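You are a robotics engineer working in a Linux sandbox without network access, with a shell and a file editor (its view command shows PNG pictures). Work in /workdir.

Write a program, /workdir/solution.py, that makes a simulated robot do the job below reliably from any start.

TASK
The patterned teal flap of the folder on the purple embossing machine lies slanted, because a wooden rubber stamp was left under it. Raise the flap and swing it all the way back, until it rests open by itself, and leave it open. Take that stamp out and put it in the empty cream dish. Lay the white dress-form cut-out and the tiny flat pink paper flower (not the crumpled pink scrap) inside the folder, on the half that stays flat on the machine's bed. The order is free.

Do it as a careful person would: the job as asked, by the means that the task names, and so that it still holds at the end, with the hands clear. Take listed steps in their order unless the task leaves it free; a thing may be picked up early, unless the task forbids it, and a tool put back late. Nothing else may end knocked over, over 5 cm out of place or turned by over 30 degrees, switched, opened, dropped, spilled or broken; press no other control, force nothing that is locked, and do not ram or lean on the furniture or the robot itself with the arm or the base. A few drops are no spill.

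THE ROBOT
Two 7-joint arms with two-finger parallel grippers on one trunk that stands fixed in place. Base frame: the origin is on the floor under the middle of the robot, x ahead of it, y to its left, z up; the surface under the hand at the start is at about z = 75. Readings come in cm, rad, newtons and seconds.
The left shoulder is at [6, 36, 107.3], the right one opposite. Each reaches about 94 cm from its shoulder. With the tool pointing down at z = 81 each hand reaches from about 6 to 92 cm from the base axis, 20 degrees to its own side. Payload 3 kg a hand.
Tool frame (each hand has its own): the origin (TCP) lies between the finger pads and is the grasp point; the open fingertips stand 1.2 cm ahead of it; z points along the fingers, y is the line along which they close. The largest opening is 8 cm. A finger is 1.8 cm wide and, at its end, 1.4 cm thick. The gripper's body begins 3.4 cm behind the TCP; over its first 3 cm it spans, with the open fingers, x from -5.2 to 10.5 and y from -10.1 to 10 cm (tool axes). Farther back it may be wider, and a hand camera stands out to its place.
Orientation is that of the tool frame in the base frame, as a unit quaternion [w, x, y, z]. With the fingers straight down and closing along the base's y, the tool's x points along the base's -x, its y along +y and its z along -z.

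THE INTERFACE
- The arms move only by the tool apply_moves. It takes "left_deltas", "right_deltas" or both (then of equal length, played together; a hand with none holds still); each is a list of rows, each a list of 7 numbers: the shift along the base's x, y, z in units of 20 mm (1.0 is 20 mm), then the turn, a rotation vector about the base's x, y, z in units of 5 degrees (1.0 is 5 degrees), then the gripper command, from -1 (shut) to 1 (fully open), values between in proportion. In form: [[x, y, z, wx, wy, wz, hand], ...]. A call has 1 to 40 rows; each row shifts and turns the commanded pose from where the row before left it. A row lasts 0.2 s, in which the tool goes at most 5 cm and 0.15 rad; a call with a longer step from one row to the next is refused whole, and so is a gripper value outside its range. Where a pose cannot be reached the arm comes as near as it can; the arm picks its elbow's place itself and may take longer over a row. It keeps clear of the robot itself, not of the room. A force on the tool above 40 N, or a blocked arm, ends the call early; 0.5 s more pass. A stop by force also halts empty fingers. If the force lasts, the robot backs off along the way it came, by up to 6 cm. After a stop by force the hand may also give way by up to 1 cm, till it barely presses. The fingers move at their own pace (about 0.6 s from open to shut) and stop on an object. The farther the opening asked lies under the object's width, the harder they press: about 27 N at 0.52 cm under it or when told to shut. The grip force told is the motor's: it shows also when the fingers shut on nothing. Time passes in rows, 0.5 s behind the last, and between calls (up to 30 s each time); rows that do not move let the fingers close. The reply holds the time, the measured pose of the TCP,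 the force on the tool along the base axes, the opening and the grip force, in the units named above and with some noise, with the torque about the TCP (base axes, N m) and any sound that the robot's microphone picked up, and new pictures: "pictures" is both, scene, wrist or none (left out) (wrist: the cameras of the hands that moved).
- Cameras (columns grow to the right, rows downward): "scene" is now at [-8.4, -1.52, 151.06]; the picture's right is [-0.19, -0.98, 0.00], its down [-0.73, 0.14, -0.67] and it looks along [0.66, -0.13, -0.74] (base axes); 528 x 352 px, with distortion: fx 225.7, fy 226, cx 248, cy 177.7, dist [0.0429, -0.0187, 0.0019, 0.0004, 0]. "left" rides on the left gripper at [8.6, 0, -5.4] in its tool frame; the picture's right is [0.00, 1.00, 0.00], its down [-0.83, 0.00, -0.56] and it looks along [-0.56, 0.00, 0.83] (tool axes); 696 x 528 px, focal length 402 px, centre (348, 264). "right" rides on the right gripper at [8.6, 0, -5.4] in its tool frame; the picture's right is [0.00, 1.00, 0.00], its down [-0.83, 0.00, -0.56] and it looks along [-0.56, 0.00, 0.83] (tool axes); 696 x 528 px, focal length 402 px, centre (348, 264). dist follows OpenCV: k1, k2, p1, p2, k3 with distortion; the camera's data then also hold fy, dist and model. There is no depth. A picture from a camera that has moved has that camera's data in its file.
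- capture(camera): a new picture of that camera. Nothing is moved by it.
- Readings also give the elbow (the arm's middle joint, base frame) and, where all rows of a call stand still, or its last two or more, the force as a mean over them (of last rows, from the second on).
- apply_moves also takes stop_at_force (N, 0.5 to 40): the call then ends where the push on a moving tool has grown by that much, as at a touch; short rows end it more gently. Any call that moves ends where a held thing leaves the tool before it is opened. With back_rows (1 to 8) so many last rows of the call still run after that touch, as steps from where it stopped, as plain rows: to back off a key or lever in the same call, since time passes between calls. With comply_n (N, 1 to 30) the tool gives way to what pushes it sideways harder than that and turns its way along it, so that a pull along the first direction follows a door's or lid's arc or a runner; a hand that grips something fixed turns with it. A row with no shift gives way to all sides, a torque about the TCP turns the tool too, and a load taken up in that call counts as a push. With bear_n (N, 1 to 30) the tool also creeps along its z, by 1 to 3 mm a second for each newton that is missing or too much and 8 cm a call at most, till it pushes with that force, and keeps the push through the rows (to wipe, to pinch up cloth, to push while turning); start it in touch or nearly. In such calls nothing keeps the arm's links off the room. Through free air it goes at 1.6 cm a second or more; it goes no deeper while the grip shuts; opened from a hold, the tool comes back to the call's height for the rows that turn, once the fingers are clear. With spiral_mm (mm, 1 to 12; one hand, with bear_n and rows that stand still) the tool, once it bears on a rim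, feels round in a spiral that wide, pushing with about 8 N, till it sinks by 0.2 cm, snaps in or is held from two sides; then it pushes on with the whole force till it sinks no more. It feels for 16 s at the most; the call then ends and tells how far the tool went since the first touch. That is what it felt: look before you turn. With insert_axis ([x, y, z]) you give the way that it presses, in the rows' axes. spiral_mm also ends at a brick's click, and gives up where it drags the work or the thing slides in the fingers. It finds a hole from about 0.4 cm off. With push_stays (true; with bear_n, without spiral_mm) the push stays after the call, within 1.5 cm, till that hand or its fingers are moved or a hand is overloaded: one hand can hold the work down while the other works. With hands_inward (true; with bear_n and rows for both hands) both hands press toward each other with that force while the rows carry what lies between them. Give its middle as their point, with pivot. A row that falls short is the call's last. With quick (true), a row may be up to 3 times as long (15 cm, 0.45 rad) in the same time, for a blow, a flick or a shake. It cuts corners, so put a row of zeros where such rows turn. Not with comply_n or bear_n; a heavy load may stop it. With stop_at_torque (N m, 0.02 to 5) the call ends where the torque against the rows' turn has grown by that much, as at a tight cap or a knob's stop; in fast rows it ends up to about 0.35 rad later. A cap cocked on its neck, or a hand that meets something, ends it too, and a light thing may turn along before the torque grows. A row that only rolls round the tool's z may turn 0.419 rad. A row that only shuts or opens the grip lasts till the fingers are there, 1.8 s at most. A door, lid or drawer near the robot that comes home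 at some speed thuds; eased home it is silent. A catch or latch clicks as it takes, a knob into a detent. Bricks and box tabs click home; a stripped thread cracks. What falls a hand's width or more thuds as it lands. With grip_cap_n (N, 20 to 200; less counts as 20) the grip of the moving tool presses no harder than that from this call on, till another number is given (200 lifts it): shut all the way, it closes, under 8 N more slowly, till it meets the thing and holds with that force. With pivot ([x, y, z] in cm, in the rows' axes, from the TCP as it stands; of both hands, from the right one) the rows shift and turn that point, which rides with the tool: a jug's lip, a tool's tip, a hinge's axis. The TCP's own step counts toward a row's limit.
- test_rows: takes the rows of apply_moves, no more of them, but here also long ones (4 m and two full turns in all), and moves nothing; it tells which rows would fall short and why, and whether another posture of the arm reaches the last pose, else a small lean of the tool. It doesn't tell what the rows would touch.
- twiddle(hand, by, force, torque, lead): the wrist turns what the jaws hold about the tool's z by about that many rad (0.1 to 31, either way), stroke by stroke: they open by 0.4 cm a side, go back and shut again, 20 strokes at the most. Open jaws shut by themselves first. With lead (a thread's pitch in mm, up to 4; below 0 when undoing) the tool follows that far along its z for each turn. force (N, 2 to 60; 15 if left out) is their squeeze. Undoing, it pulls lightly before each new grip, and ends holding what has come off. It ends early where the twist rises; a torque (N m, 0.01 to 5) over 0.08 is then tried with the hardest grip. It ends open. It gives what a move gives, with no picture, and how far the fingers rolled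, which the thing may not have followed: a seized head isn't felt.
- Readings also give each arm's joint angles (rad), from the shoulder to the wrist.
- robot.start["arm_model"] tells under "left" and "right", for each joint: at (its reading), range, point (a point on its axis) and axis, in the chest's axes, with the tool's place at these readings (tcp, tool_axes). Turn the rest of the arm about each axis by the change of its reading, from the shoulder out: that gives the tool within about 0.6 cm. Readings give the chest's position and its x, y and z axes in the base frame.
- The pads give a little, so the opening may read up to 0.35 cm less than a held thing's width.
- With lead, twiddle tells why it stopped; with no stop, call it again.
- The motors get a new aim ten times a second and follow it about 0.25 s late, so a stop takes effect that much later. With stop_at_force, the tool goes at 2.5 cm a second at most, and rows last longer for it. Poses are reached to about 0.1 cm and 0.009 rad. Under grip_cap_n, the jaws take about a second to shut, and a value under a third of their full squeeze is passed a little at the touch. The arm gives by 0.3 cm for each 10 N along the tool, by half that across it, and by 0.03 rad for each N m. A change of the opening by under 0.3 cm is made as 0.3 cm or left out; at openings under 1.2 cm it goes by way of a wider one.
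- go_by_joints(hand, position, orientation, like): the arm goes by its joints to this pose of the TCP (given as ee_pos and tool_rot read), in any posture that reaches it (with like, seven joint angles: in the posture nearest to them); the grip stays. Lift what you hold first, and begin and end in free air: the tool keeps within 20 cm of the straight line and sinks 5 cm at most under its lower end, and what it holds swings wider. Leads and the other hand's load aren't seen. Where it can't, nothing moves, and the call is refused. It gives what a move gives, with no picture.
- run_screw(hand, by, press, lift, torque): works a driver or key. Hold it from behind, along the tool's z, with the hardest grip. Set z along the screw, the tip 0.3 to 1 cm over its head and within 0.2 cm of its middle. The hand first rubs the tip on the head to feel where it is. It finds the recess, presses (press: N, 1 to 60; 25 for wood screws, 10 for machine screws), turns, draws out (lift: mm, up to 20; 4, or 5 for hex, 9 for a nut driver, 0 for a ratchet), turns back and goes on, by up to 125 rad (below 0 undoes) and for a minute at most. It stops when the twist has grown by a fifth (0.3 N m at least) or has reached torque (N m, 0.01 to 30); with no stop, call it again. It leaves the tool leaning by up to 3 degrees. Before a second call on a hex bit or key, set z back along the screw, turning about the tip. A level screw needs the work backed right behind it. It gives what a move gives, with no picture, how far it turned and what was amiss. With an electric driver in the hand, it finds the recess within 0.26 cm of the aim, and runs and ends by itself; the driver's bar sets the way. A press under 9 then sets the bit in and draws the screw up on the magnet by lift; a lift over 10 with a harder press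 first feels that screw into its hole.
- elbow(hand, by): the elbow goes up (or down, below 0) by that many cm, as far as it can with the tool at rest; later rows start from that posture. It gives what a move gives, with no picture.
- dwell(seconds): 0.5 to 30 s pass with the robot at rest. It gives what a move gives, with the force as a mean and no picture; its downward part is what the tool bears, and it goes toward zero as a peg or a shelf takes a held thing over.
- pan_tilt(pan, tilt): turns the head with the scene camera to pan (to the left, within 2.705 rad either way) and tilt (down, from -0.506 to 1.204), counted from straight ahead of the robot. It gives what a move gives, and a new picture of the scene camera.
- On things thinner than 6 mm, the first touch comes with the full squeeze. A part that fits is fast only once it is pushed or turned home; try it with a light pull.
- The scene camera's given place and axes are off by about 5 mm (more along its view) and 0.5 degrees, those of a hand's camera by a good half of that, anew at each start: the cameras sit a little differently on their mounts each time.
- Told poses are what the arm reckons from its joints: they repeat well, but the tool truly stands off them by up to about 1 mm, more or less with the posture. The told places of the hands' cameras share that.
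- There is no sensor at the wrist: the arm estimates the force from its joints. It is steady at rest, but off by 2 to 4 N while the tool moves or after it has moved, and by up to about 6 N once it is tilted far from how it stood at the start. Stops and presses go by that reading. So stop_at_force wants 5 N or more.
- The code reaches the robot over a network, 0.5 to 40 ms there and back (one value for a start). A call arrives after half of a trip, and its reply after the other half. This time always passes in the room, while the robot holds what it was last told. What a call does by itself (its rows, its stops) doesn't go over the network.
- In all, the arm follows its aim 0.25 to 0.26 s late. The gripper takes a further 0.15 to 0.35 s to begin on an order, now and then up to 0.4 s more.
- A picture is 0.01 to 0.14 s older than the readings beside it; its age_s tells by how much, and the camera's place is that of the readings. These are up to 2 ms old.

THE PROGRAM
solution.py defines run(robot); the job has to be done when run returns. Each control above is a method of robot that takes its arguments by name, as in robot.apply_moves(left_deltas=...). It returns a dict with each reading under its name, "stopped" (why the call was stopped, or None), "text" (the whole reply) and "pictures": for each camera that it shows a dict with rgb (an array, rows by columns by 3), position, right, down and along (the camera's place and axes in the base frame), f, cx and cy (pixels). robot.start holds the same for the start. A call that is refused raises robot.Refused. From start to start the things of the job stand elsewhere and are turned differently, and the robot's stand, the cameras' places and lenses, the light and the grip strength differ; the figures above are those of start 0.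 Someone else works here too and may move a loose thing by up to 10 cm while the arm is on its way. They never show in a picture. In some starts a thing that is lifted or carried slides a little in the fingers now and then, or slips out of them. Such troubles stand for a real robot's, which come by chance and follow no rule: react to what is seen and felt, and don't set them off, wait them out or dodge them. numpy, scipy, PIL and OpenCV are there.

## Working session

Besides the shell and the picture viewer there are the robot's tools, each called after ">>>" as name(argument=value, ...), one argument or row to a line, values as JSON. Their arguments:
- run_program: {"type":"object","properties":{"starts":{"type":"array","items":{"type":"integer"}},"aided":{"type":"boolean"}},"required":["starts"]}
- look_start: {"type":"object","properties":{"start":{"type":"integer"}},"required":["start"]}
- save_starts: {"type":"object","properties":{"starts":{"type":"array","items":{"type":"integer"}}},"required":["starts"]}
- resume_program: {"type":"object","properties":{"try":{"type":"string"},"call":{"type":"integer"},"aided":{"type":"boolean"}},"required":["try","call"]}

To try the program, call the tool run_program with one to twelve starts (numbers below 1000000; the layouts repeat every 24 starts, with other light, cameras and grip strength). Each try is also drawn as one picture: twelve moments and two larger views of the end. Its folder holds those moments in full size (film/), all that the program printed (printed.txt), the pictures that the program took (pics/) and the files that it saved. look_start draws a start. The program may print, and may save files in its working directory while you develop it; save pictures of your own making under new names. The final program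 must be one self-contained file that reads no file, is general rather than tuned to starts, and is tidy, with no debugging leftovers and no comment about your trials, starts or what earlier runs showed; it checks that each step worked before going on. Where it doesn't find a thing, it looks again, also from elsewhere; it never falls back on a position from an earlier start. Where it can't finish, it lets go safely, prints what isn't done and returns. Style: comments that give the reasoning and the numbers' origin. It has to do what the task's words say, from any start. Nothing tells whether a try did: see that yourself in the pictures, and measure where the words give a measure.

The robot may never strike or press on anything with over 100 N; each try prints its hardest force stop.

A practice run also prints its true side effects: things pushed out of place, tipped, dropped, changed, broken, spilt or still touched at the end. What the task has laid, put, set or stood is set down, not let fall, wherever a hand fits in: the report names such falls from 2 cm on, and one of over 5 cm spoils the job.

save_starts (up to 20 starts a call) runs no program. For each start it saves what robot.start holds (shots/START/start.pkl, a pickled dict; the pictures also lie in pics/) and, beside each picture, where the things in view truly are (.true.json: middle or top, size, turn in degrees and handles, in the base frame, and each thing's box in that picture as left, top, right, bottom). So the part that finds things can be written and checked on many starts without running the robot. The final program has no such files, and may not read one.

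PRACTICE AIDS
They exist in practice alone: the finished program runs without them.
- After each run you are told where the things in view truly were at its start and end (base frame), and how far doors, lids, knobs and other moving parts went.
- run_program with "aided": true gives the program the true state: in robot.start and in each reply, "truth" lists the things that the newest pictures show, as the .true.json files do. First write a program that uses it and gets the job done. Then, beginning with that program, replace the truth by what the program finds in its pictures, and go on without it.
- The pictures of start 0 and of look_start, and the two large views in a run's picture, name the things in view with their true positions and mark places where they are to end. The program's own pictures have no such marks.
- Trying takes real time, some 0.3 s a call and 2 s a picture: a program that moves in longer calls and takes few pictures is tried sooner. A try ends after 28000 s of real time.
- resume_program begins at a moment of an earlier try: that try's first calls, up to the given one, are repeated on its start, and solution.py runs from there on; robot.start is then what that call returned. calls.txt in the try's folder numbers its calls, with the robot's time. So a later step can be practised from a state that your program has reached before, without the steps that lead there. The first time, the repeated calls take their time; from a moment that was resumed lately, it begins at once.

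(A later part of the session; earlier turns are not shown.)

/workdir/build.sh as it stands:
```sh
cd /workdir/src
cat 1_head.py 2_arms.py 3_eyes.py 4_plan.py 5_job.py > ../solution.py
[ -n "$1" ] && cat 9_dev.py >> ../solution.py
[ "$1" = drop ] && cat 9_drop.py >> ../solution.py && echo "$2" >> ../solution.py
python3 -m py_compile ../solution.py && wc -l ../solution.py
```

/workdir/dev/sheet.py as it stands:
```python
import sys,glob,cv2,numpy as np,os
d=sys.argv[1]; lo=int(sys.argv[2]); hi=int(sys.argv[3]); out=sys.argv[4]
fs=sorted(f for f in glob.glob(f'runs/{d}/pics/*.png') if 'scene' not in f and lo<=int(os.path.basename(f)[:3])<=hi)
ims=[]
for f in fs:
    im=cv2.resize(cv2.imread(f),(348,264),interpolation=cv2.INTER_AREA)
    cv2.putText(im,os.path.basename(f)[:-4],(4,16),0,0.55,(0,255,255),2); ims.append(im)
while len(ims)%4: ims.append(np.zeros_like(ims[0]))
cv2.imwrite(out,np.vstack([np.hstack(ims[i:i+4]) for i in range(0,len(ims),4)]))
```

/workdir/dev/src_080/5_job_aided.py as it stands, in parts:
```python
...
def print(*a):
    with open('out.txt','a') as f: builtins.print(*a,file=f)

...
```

View /workdir/dev/a.png

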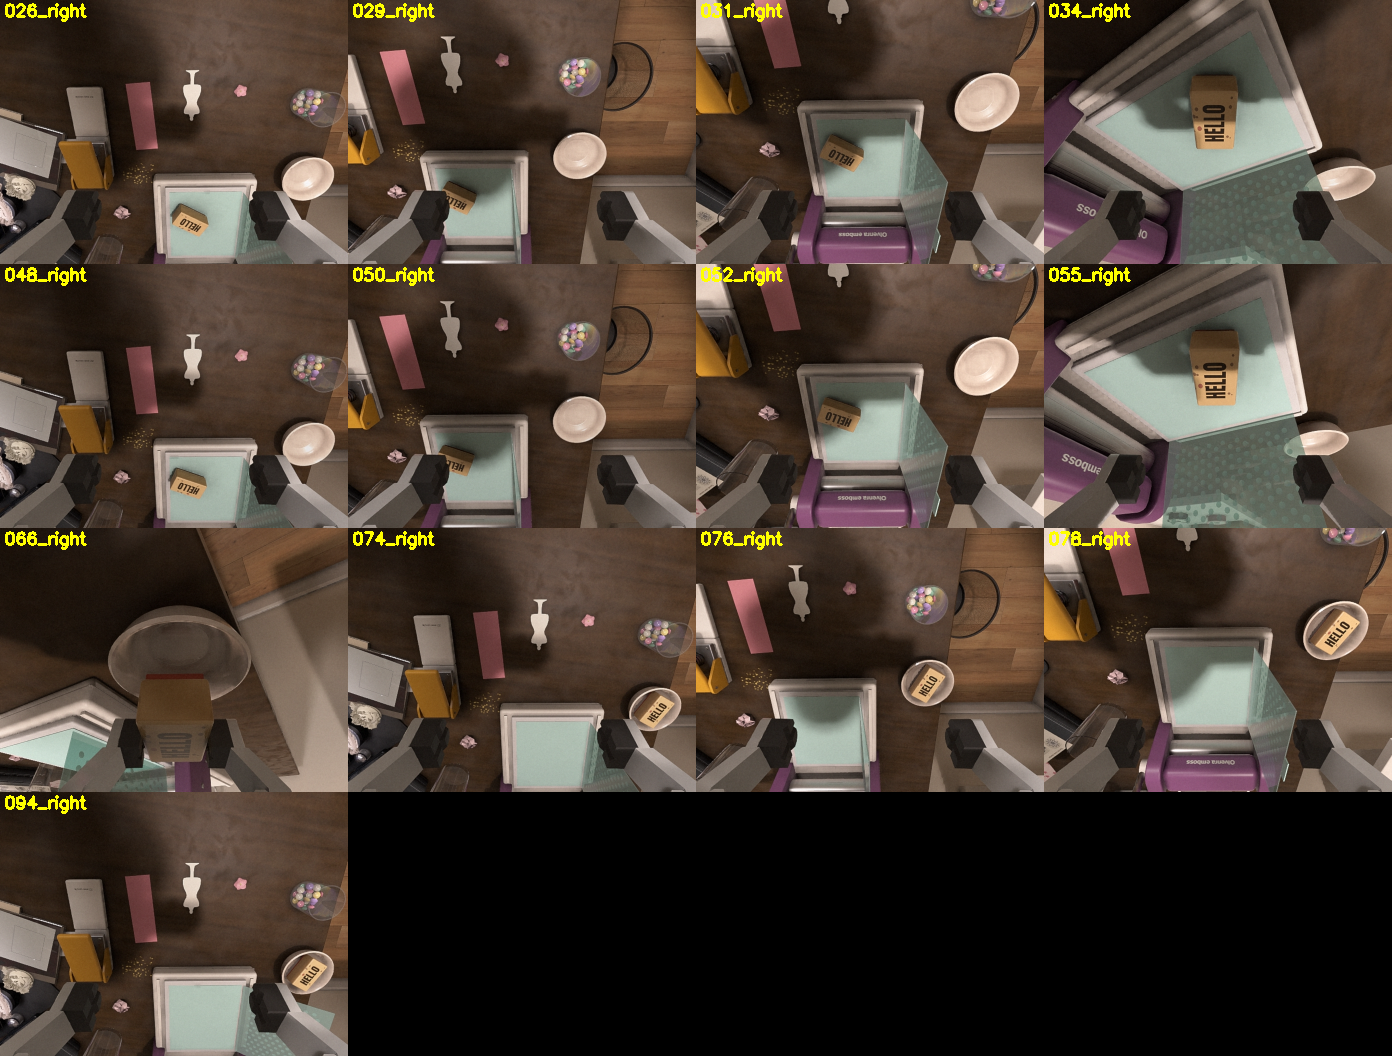

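View /workdir/dev/b.png

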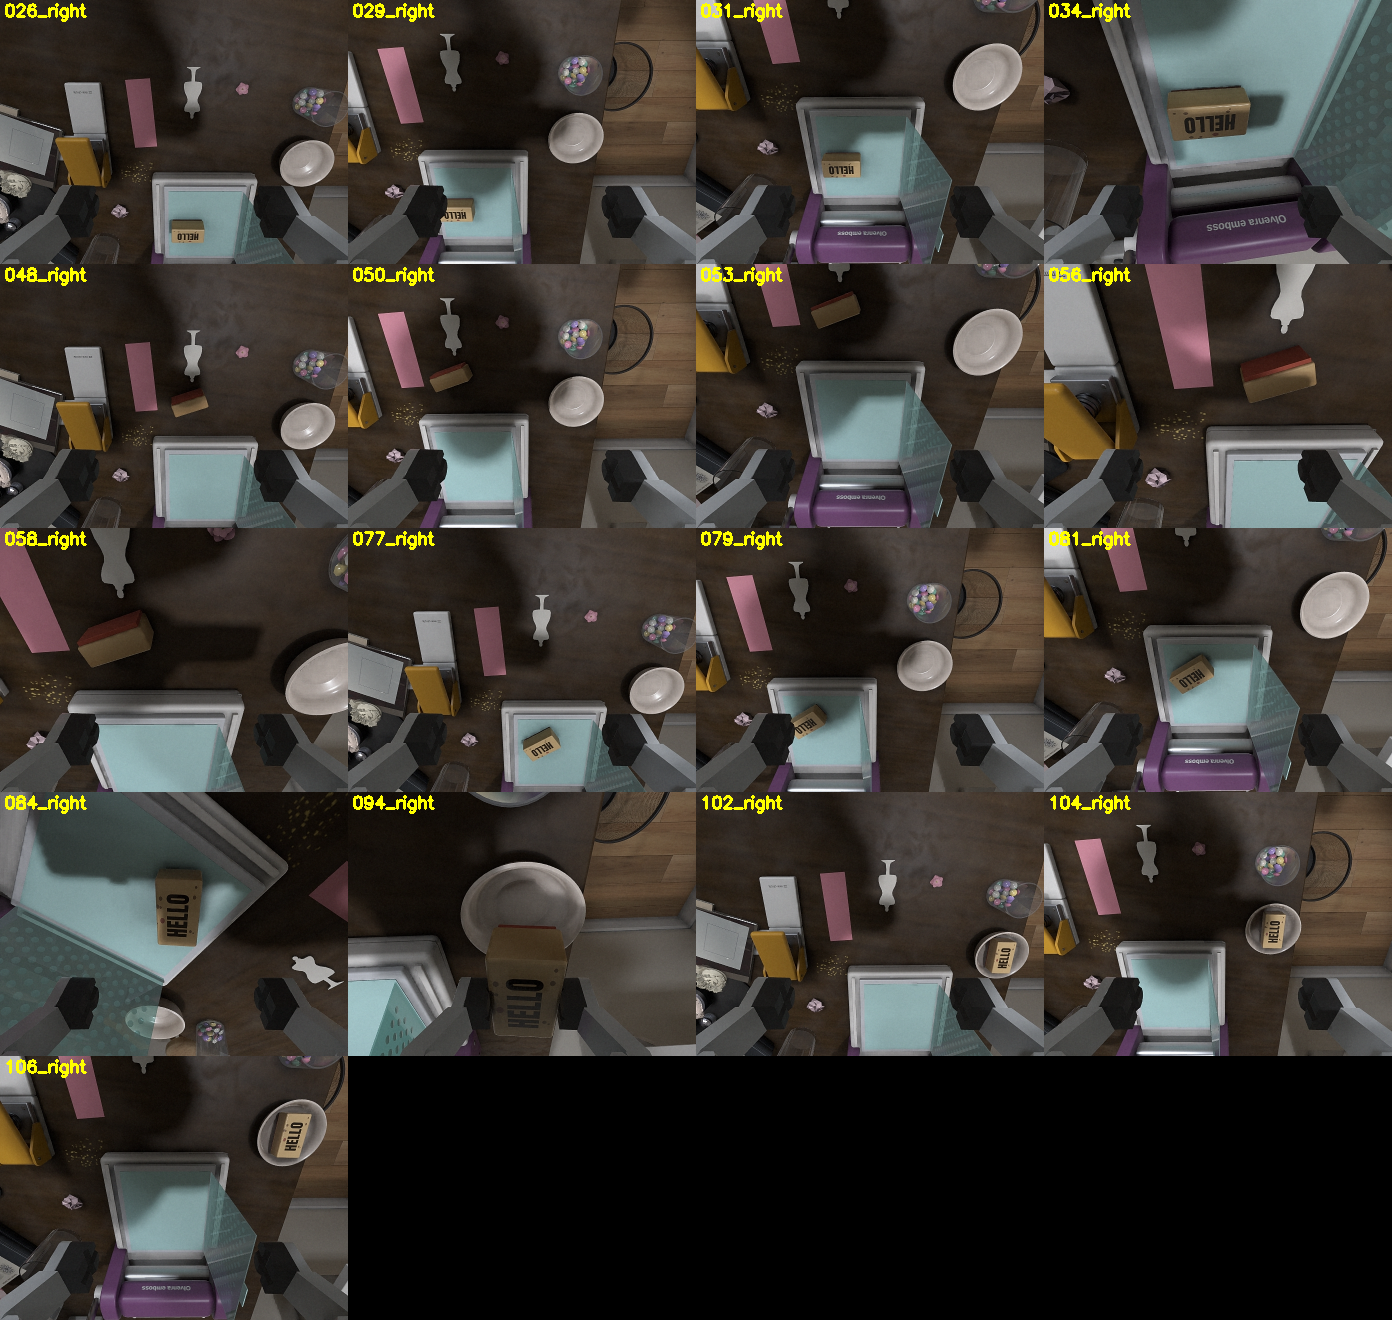

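```bash
cd /workdir; python3 dev/sheet.py 080_start183 1 26 dev/a.png; python3 dev/sheet.py 080_start192 1 31 dev/b.png; python3 - <<'EOF'
import cv2,numpy as np
a,b=cv2.imread('/workdir/dev/a.png'),cv2.imread('/workdir/dev/b.png'); cv2.imwrite('/workdir/dev/a.png',np.vstack([a,b]))
EOF
for s in 080_start183 080_start184 073_start179; do awk '{d=$2-p; p=$2; if (NR>=8 && NR<=38) printf "%s:%.1f ",$1,d}' runs/$s/calls.txt; echo; done; awk '{d=$2-p; p=$2; if (NR>=80 && NR<=100) printf "%s:%s:%.1f ",$1,substr($4,1,1),d}' runs/080_start183/calls.txt
```

```text
8:14.2 9:1.5 10:2.4 11:1.6 12:3.0 13:1.1 14:3.1 15:1.1 16:2.2 17:1.5 18:1.6 19:1.9 20:2.8 21:0.0 22:2.0 23:0.0 24:1.8 25:0.0 26:33.3 27:0.1 28:2.6 29:2.8 30:3.0 31:1.5 32:1.9 33:0.5 34:1.1 35:0.9 36:1.8 37:3.3 38:0.1 
8:14.0 9:1.5 10:2.5 11:1.5 12:3.1 13:1.5 14:3.1 15:1.1 16:2.3 17:1.5 18:1.7 19:1.9 20:2.8 21:0.0 22:2.0 23:0.1 24:1.8 25:0.0 26:30.6 27:0.0 28:2.7 29:2.9 30:3.0 31:1.8 32:1.9 33:1.7 34:1.1 35:1.0 36:1.9 37:2.4 38:0.0 
8:19.5 9:1.6 10:2.4 11:1.5 12:3.0 13:1.6 14:3.0 15:1.1 16:2.2 17:1.7 18:1.5 19:1.6 20:2.7 21:0.0 22:2.1 23:0.0 24:1.8 25:0.0 26:32.3 27:0.0 28:2.6 29:2.9 30:3.1 31:1.5 32:0.9 33:1.2 34:1.9 35:1.5 36:1.4 37:2.7 38:0.0 
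80:a:1.8 81:c:0.1 82:a:16.9 83:c:0.1 84:a:3.7 85:a:2.8 86:a:3.8 87:a:0.8 88:a:2.1 89:a:2.0 90:a:1.2 91:a:0.9 92:a:1.9 93:a:2.0 94:c:0.0 95:a:2.0 96:c:0.0 97:a:1.8 98:c:0.0 99:a:15.6 100:c:0.0 
```

View /workdir/dev/a.png

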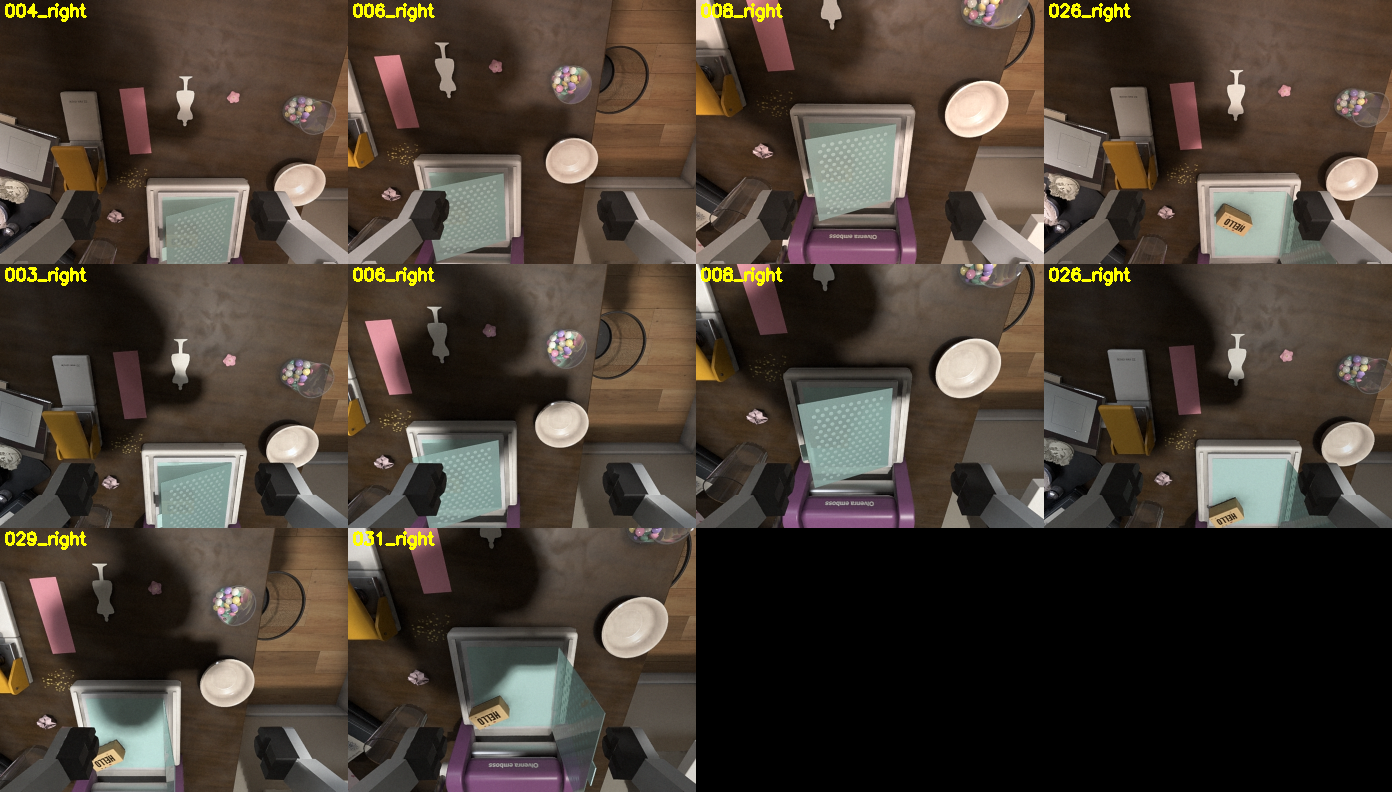

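```bash
cd /workdir; cat > solution.py <<'EOF'
def run(robot):
    print(robot.start["stopped"], robot.start["right_ee_pos"], robot.start["right_grip_width"])
EOF
```

```text
(no output)
```

>>> resume_program(
  try="080_start192",
  call=9,
)

```text
start 192: the program ran to its end; ended at 26 s after 0 calls; force stops 0; side effects: none; picture: runs/081_start192/film.png
truly, at the start (base frame, cm): embossing folder lid middle [81.1, -7.2, 81.4], turned to 20.5 degrees (shut 0.0, open 150.0); rubber stamp middle [80.9, -10.5, 80.2], turned -90.0 degrees; dish top [71.0, 9.7, 75.7], turned -19.0 degrees; chipboard dress form middle [56.8, -10.0, 75.2], turned -90.0 degrees; embossing folder top [80.9, -7.5, 78.9], turned -90.0 degrees; paper flower middle [56.0, -2.0, 75.3], turned -90.0 degrees; punch lever middle [66.8, -27.5, 80.6], turned to -0.0 degrees (shut 0.0, open 20.0); bead tub middle [58.0, 9.0, 77.8], turned -90.0 degrees; card strip middle [60.5, -18.5, 75.0], turned -86.0 degrees; circle punch middle [63.5, -29.5, 77.5], turned -90.0 degrees; bead dish middle [71.0, 9.7, 76.6], turned -19.0 degrees; card kit pack middle [66.2, -42.9, 75.6], turned -110.0 degrees; paper pad middle [61.4, -45.4, 75.2], turned -110.0 degrees; crumpled paper scrap middle [80.4, -23.8, 76.0]; cream rosette middle [73.6, -42.7, 76.7]; embosser bed middle [81.1, -7.5, 78.5], slid to -0.0 (shut 0.0, open 22.8)
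truly, at the end (base frame, cm): embossing folder lid middle [81.1, -7.2, 81.2], turned to 19.2 degrees (shut 0.0, open 150.0); rubber stamp middle [84.4, -11.4, 80.2], turned -61.0 degrees; dish top [71.0, 9.7, 75.7], turned -19.0 degrees; chipboard dress form middle [56.8, -10.0, 75.2], turned -90.0 degrees; embossing folder top [80.9, -7.5, 78.9], turned -90.0 degrees; paper flower middle [56.0, -2.0, 75.3], turned -90.0 degrees; embosser bed middle [81.1, -7.5, 78.5], slid to 0.0 (shut 0.0, open 22.8); crumpled paper scrap middle [80.4, -23.8, 76.0]; punch lever middle [66.8, -27.5, 80.6], turned to -0.0 degrees (shut 0.0, open 20.0); rinse glass middle [90.0, -28.0, 79.3], turned -90.0 degrees; embosser roller middle [93.5, -7.5, 80.9], turned to 0.0 degrees (shut 0.0, open 360.0); circle punch middle [63.5, -29.5, 77.5], turned -90.0 degrees; embossing machine middle [92.5, -7.5, 81.3], turned -90.0 degrees; card strip middle [60.5, -18.5, 75.0], turned -86.0 degrees; cream rosette middle [73.6, -42.7, 76.7]; bead dish middle [71.0, 9.7, 76.6], turned -19.0 degrees
truly, parts that move: embossing folder lid turns from 0 (shut) to 150 (open) degrees: 20.5 at the start, 19.2 to 20.5 on the way, 19.2 at the end; punch lever turns from 0 (shut) to 20 (open) degrees: -0 at the start, -0 to -0 on the way, -0 at the end; embosser bed slides from 0 (shut) to 228 (open) mm: -0 at the start, -0 to -0 on the way, 0 at the end; embosser crank turns from 0 (shut) to 360 (open) degrees: -0 at the start, -0 to -0 on the way, 0 at the end; embosser roller turns from 0 (shut) to 360 (open) degrees: -0 at the start, -0 to -0 on the way, 0 at the end
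None [78.06, -16.56, 85.48] 4.5
```

>>> resume_program(
  try="080_start183",
  call=9,
)

```text
start 183: the program ran to its end; ended at 25 s after 0 calls; force stops 0; side effects: none; picture: runs/082_start183/film.png
truly, at the start (base frame, cm): embossing folder lid middle [76.1, -2.2, 81.4], turned to 20.5 degrees (shut 0.0, open 150.0); rubber stamp middle [75.9, -5.5, 80.2], turned -90.0 degrees; dish top [66.5, 15.8, 75.7], turned 176.0 degrees; chipboard dress form middle [51.8, -5.0, 75.2], turned -90.0 degrees; embossing folder top [75.9, -2.5, 78.9], turned -90.0 degrees; paper flower middle [51.0, 3.0, 75.3], turned -90.0 degrees; bead tub middle [53.0, 14.0, 77.8], turned -90.0 degrees; punch lever middle [61.8, -22.5, 80.6], turned to -0.0 degrees (shut 0.0, open 20.0); bead dish middle [66.5, 15.8, 76.6], turned 176.0 degrees; circle punch middle [58.5, -24.5, 77.5], turned -90.0 degrees; card kit pack middle [61.2, -37.9, 75.6], turned -109.0 degrees; cream rosette middle [68.6, -37.7, 76.7]; blush rosette middle [72.2, -41.0, 78.6]; paper pad middle [56.4, -40.4, 75.2], turned -109.0 degrees; pearl paint cap middle [78.2, -45.8, 83.2], turned 10.0 degrees; pearl paint cap middle [76.3, -47.8, 83.2], turned -30.0 degrees
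truly, at the end (base frame, cm): embossing folder lid middle [76.1, -2.2, 81.4], turned to 20.5 degrees (shut 0.0, open 150.0); rubber stamp middle [75.9, -5.5, 80.2], turned -90.0 degrees; dish top [66.5, 15.8, 75.7], turned 176.0 degrees; chipboard dress form middle [51.8, -5.0, 75.2], turned -90.0 degrees; embossing folder top [75.9, -2.5, 78.9], turned -90.0 degrees; paper flower middle [51.0, 3.0, 75.3], turned -90.0 degrees; crumpled paper scrap middle [75.4, -18.8, 76.0]; embosser bed middle [76.1, -2.5, 78.5], slid to -0.0 (shut 0.0, open 22.8); punch lever middle [61.8, -22.5, 80.6], turned to -0.0 degrees (shut 0.0, open 20.0); circle punch middle [58.5, -24.5, 77.5], turned -90.0 degrees; card strip middle [55.5, -13.5, 75.0], turned -86.0 degrees; rinse glass middle [85.0, -23.0, 79.3], turned -90.0 degrees; embosser roller middle [88.5, -2.5, 80.9], turned to -0.0 degrees (shut 0.0, open 360.0); embossing machine middle [87.5, -2.5, 81.3], turned -90.0 degrees; cream rosette middle [68.6, -37.7, 76.7]; bead dish middle [66.5, 15.8, 76.6], turned 176.0 degrees
truly, parts that move: embossing folder lid turns from 0 (shut) to 150 (open) degrees: 20.5 at the start, 20.5 to 20.5 on the way, 20.5 at the end; punch lever turns from 0 (shut) to 20 (open) degrees: -0 at the start, -0 to -0 on the way, -0 at the end; embosser bed slides from 0 (shut) to 228 (open) mm: -0 at the start, -0 to -0 on the way, -0 at the end; embosser crank turns from 0 (shut) to 360 (open) degrees: -0 at the start, -0 to -0 on the way, -0 at the end; embosser roller turns from 0 (shut) to 360 (open) degrees: -0 at the start, -0 to -0 on the way, -0 at the end
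None [71.28, -11.72, 85.24] 4.5
```

>>> resume_program(
  try="080_start183",
  call=11,
)

```text
start 183: the program ran to its end; ended at 29 s after 0 calls; force stops 0; side effects: stamp hello is still touched; picture: runs/083_start183/film.png
truly, at the start (base frame, cm): embossing folder lid middle [76.1, -2.2, 81.4], turned to 20.5 degrees (shut 0.0, open 150.0); rubber stamp middle [75.9, -5.5, 80.2], turned -90.0 degrees; dish top [66.5, 15.8, 75.7], turned 176.0 degrees; chipboard dress form middle [51.8, -5.0, 75.2], turned -90.0 degrees; embossing folder top [75.9, -2.5, 78.9], turned -90.0 degrees; paper flower middle [51.0, 3.0, 75.3], turned -90.0 degrees; bead tub middle [53.0, 14.0, 77.8], turned -90.0 degrees; punch lever middle [61.8, -22.5, 80.6], turned to -0.0 degrees (shut 0.0, open 20.0); bead dish middle [66.5, 15.8, 76.6], turned 176.0 degrees; circle punch middle [58.5, -24.5, 77.5], turned -90.0 degrees; card kit pack middle [61.2, -37.9, 75.6], turned -109.0 degrees; cream rosette middle [68.6, -37.7, 76.7]; blush rosette middle [72.2, -41.0, 78.6]; paper pad middle [56.4, -40.4, 75.2], turned -109.0 degrees; pearl paint cap middle [78.2, -45.8, 83.2], turned 10.0 degrees; pearl paint cap middle [76.3, -47.8, 83.2], turned -30.0 degrees
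truly, at the end (base frame, cm): embossing folder lid middle [76.1, -2.1, 81.6], turned to 22.2 degrees (shut 0.0, open 150.0); rubber stamp middle [73.2, -5.3, 80.2], turned -122.0 degrees; dish top [66.5, 15.8, 75.7], turned 176.0 degrees; chipboard dress form middle [51.8, -5.0, 75.2], turned -90.0 degrees; embossing folder top [75.9, -2.5, 78.9], turned -90.0 degrees; paper flower middle [51.0, 3.0, 75.3], turned -90.0 degrees; embosser bed middle [76.1, -2.5, 78.5], slid to 0.01 (shut 0.0, open 22.8); crumpled paper scrap middle [75.4, -18.8, 76.0]; embossing machine middle [87.5, -2.5, 81.3], turned -90.0 degrees; embosser roller middle [88.5, -2.5, 80.9], turned to 0.3 degrees (shut 0.0, open 360.0); punch lever middle [61.8, -22.5, 80.6], turned to -0.0 degrees (shut 0.0, open 20.0); punch ram middle [61.5, -22.5, 78.6], slid to -0.0 (shut 0.0, open 1.6); card strip middle [55.5, -13.5, 75.0], turned -86.0 degrees; embosser crank middle [88.5, -15.2, 87.7], turned to 0.5 degrees (shut 0.0, open 360.0); circle punch middle [58.5, -24.5, 77.5], turned -90.0 degrees; rinse glass middle [85.0, -23.0, 79.3], turned -90.0 degrees
truly, parts that move: embossing folder lid turns from 0 (shut) to 150 (open) degrees: 20.5 at the start, 20.5 to 22.2 on the way, 22.2 at the end; punch lever turns from 0 (shut) to 20 (open) degrees: -0 at the start, -0 to -0 on the way, -0 at the end; embosser bed slides from 0 (shut) to 228 (open) mm: -0 at the start, -0 to 0.1 on the way, 0.1 at the end; punch ram slides from 0 (shut) to 16 (open) mm: -0 at the start, -0 to -0 on the way, -0 at the end; embosser crank turns from 0 (shut) to 360 (open) degrees: -0 at the start, -0 to 0.5 on the way, 0.5 at the end; embosser roller turns from 0 (shut) to 360 (open) degrees: -0 at the start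, -0 to 0.3 on the way, 0.3 at the end
None [71.22, -7.33, 83.59] 2.27
```

```bash
cd /workdir; bash build.sh; cmp solution.py dev/plain_080.py && echo same; cmp solution.py runs/080_start183/solution.py && echo same_as_run
```

```text
1496 ../solution.py
same
same_as_run
```

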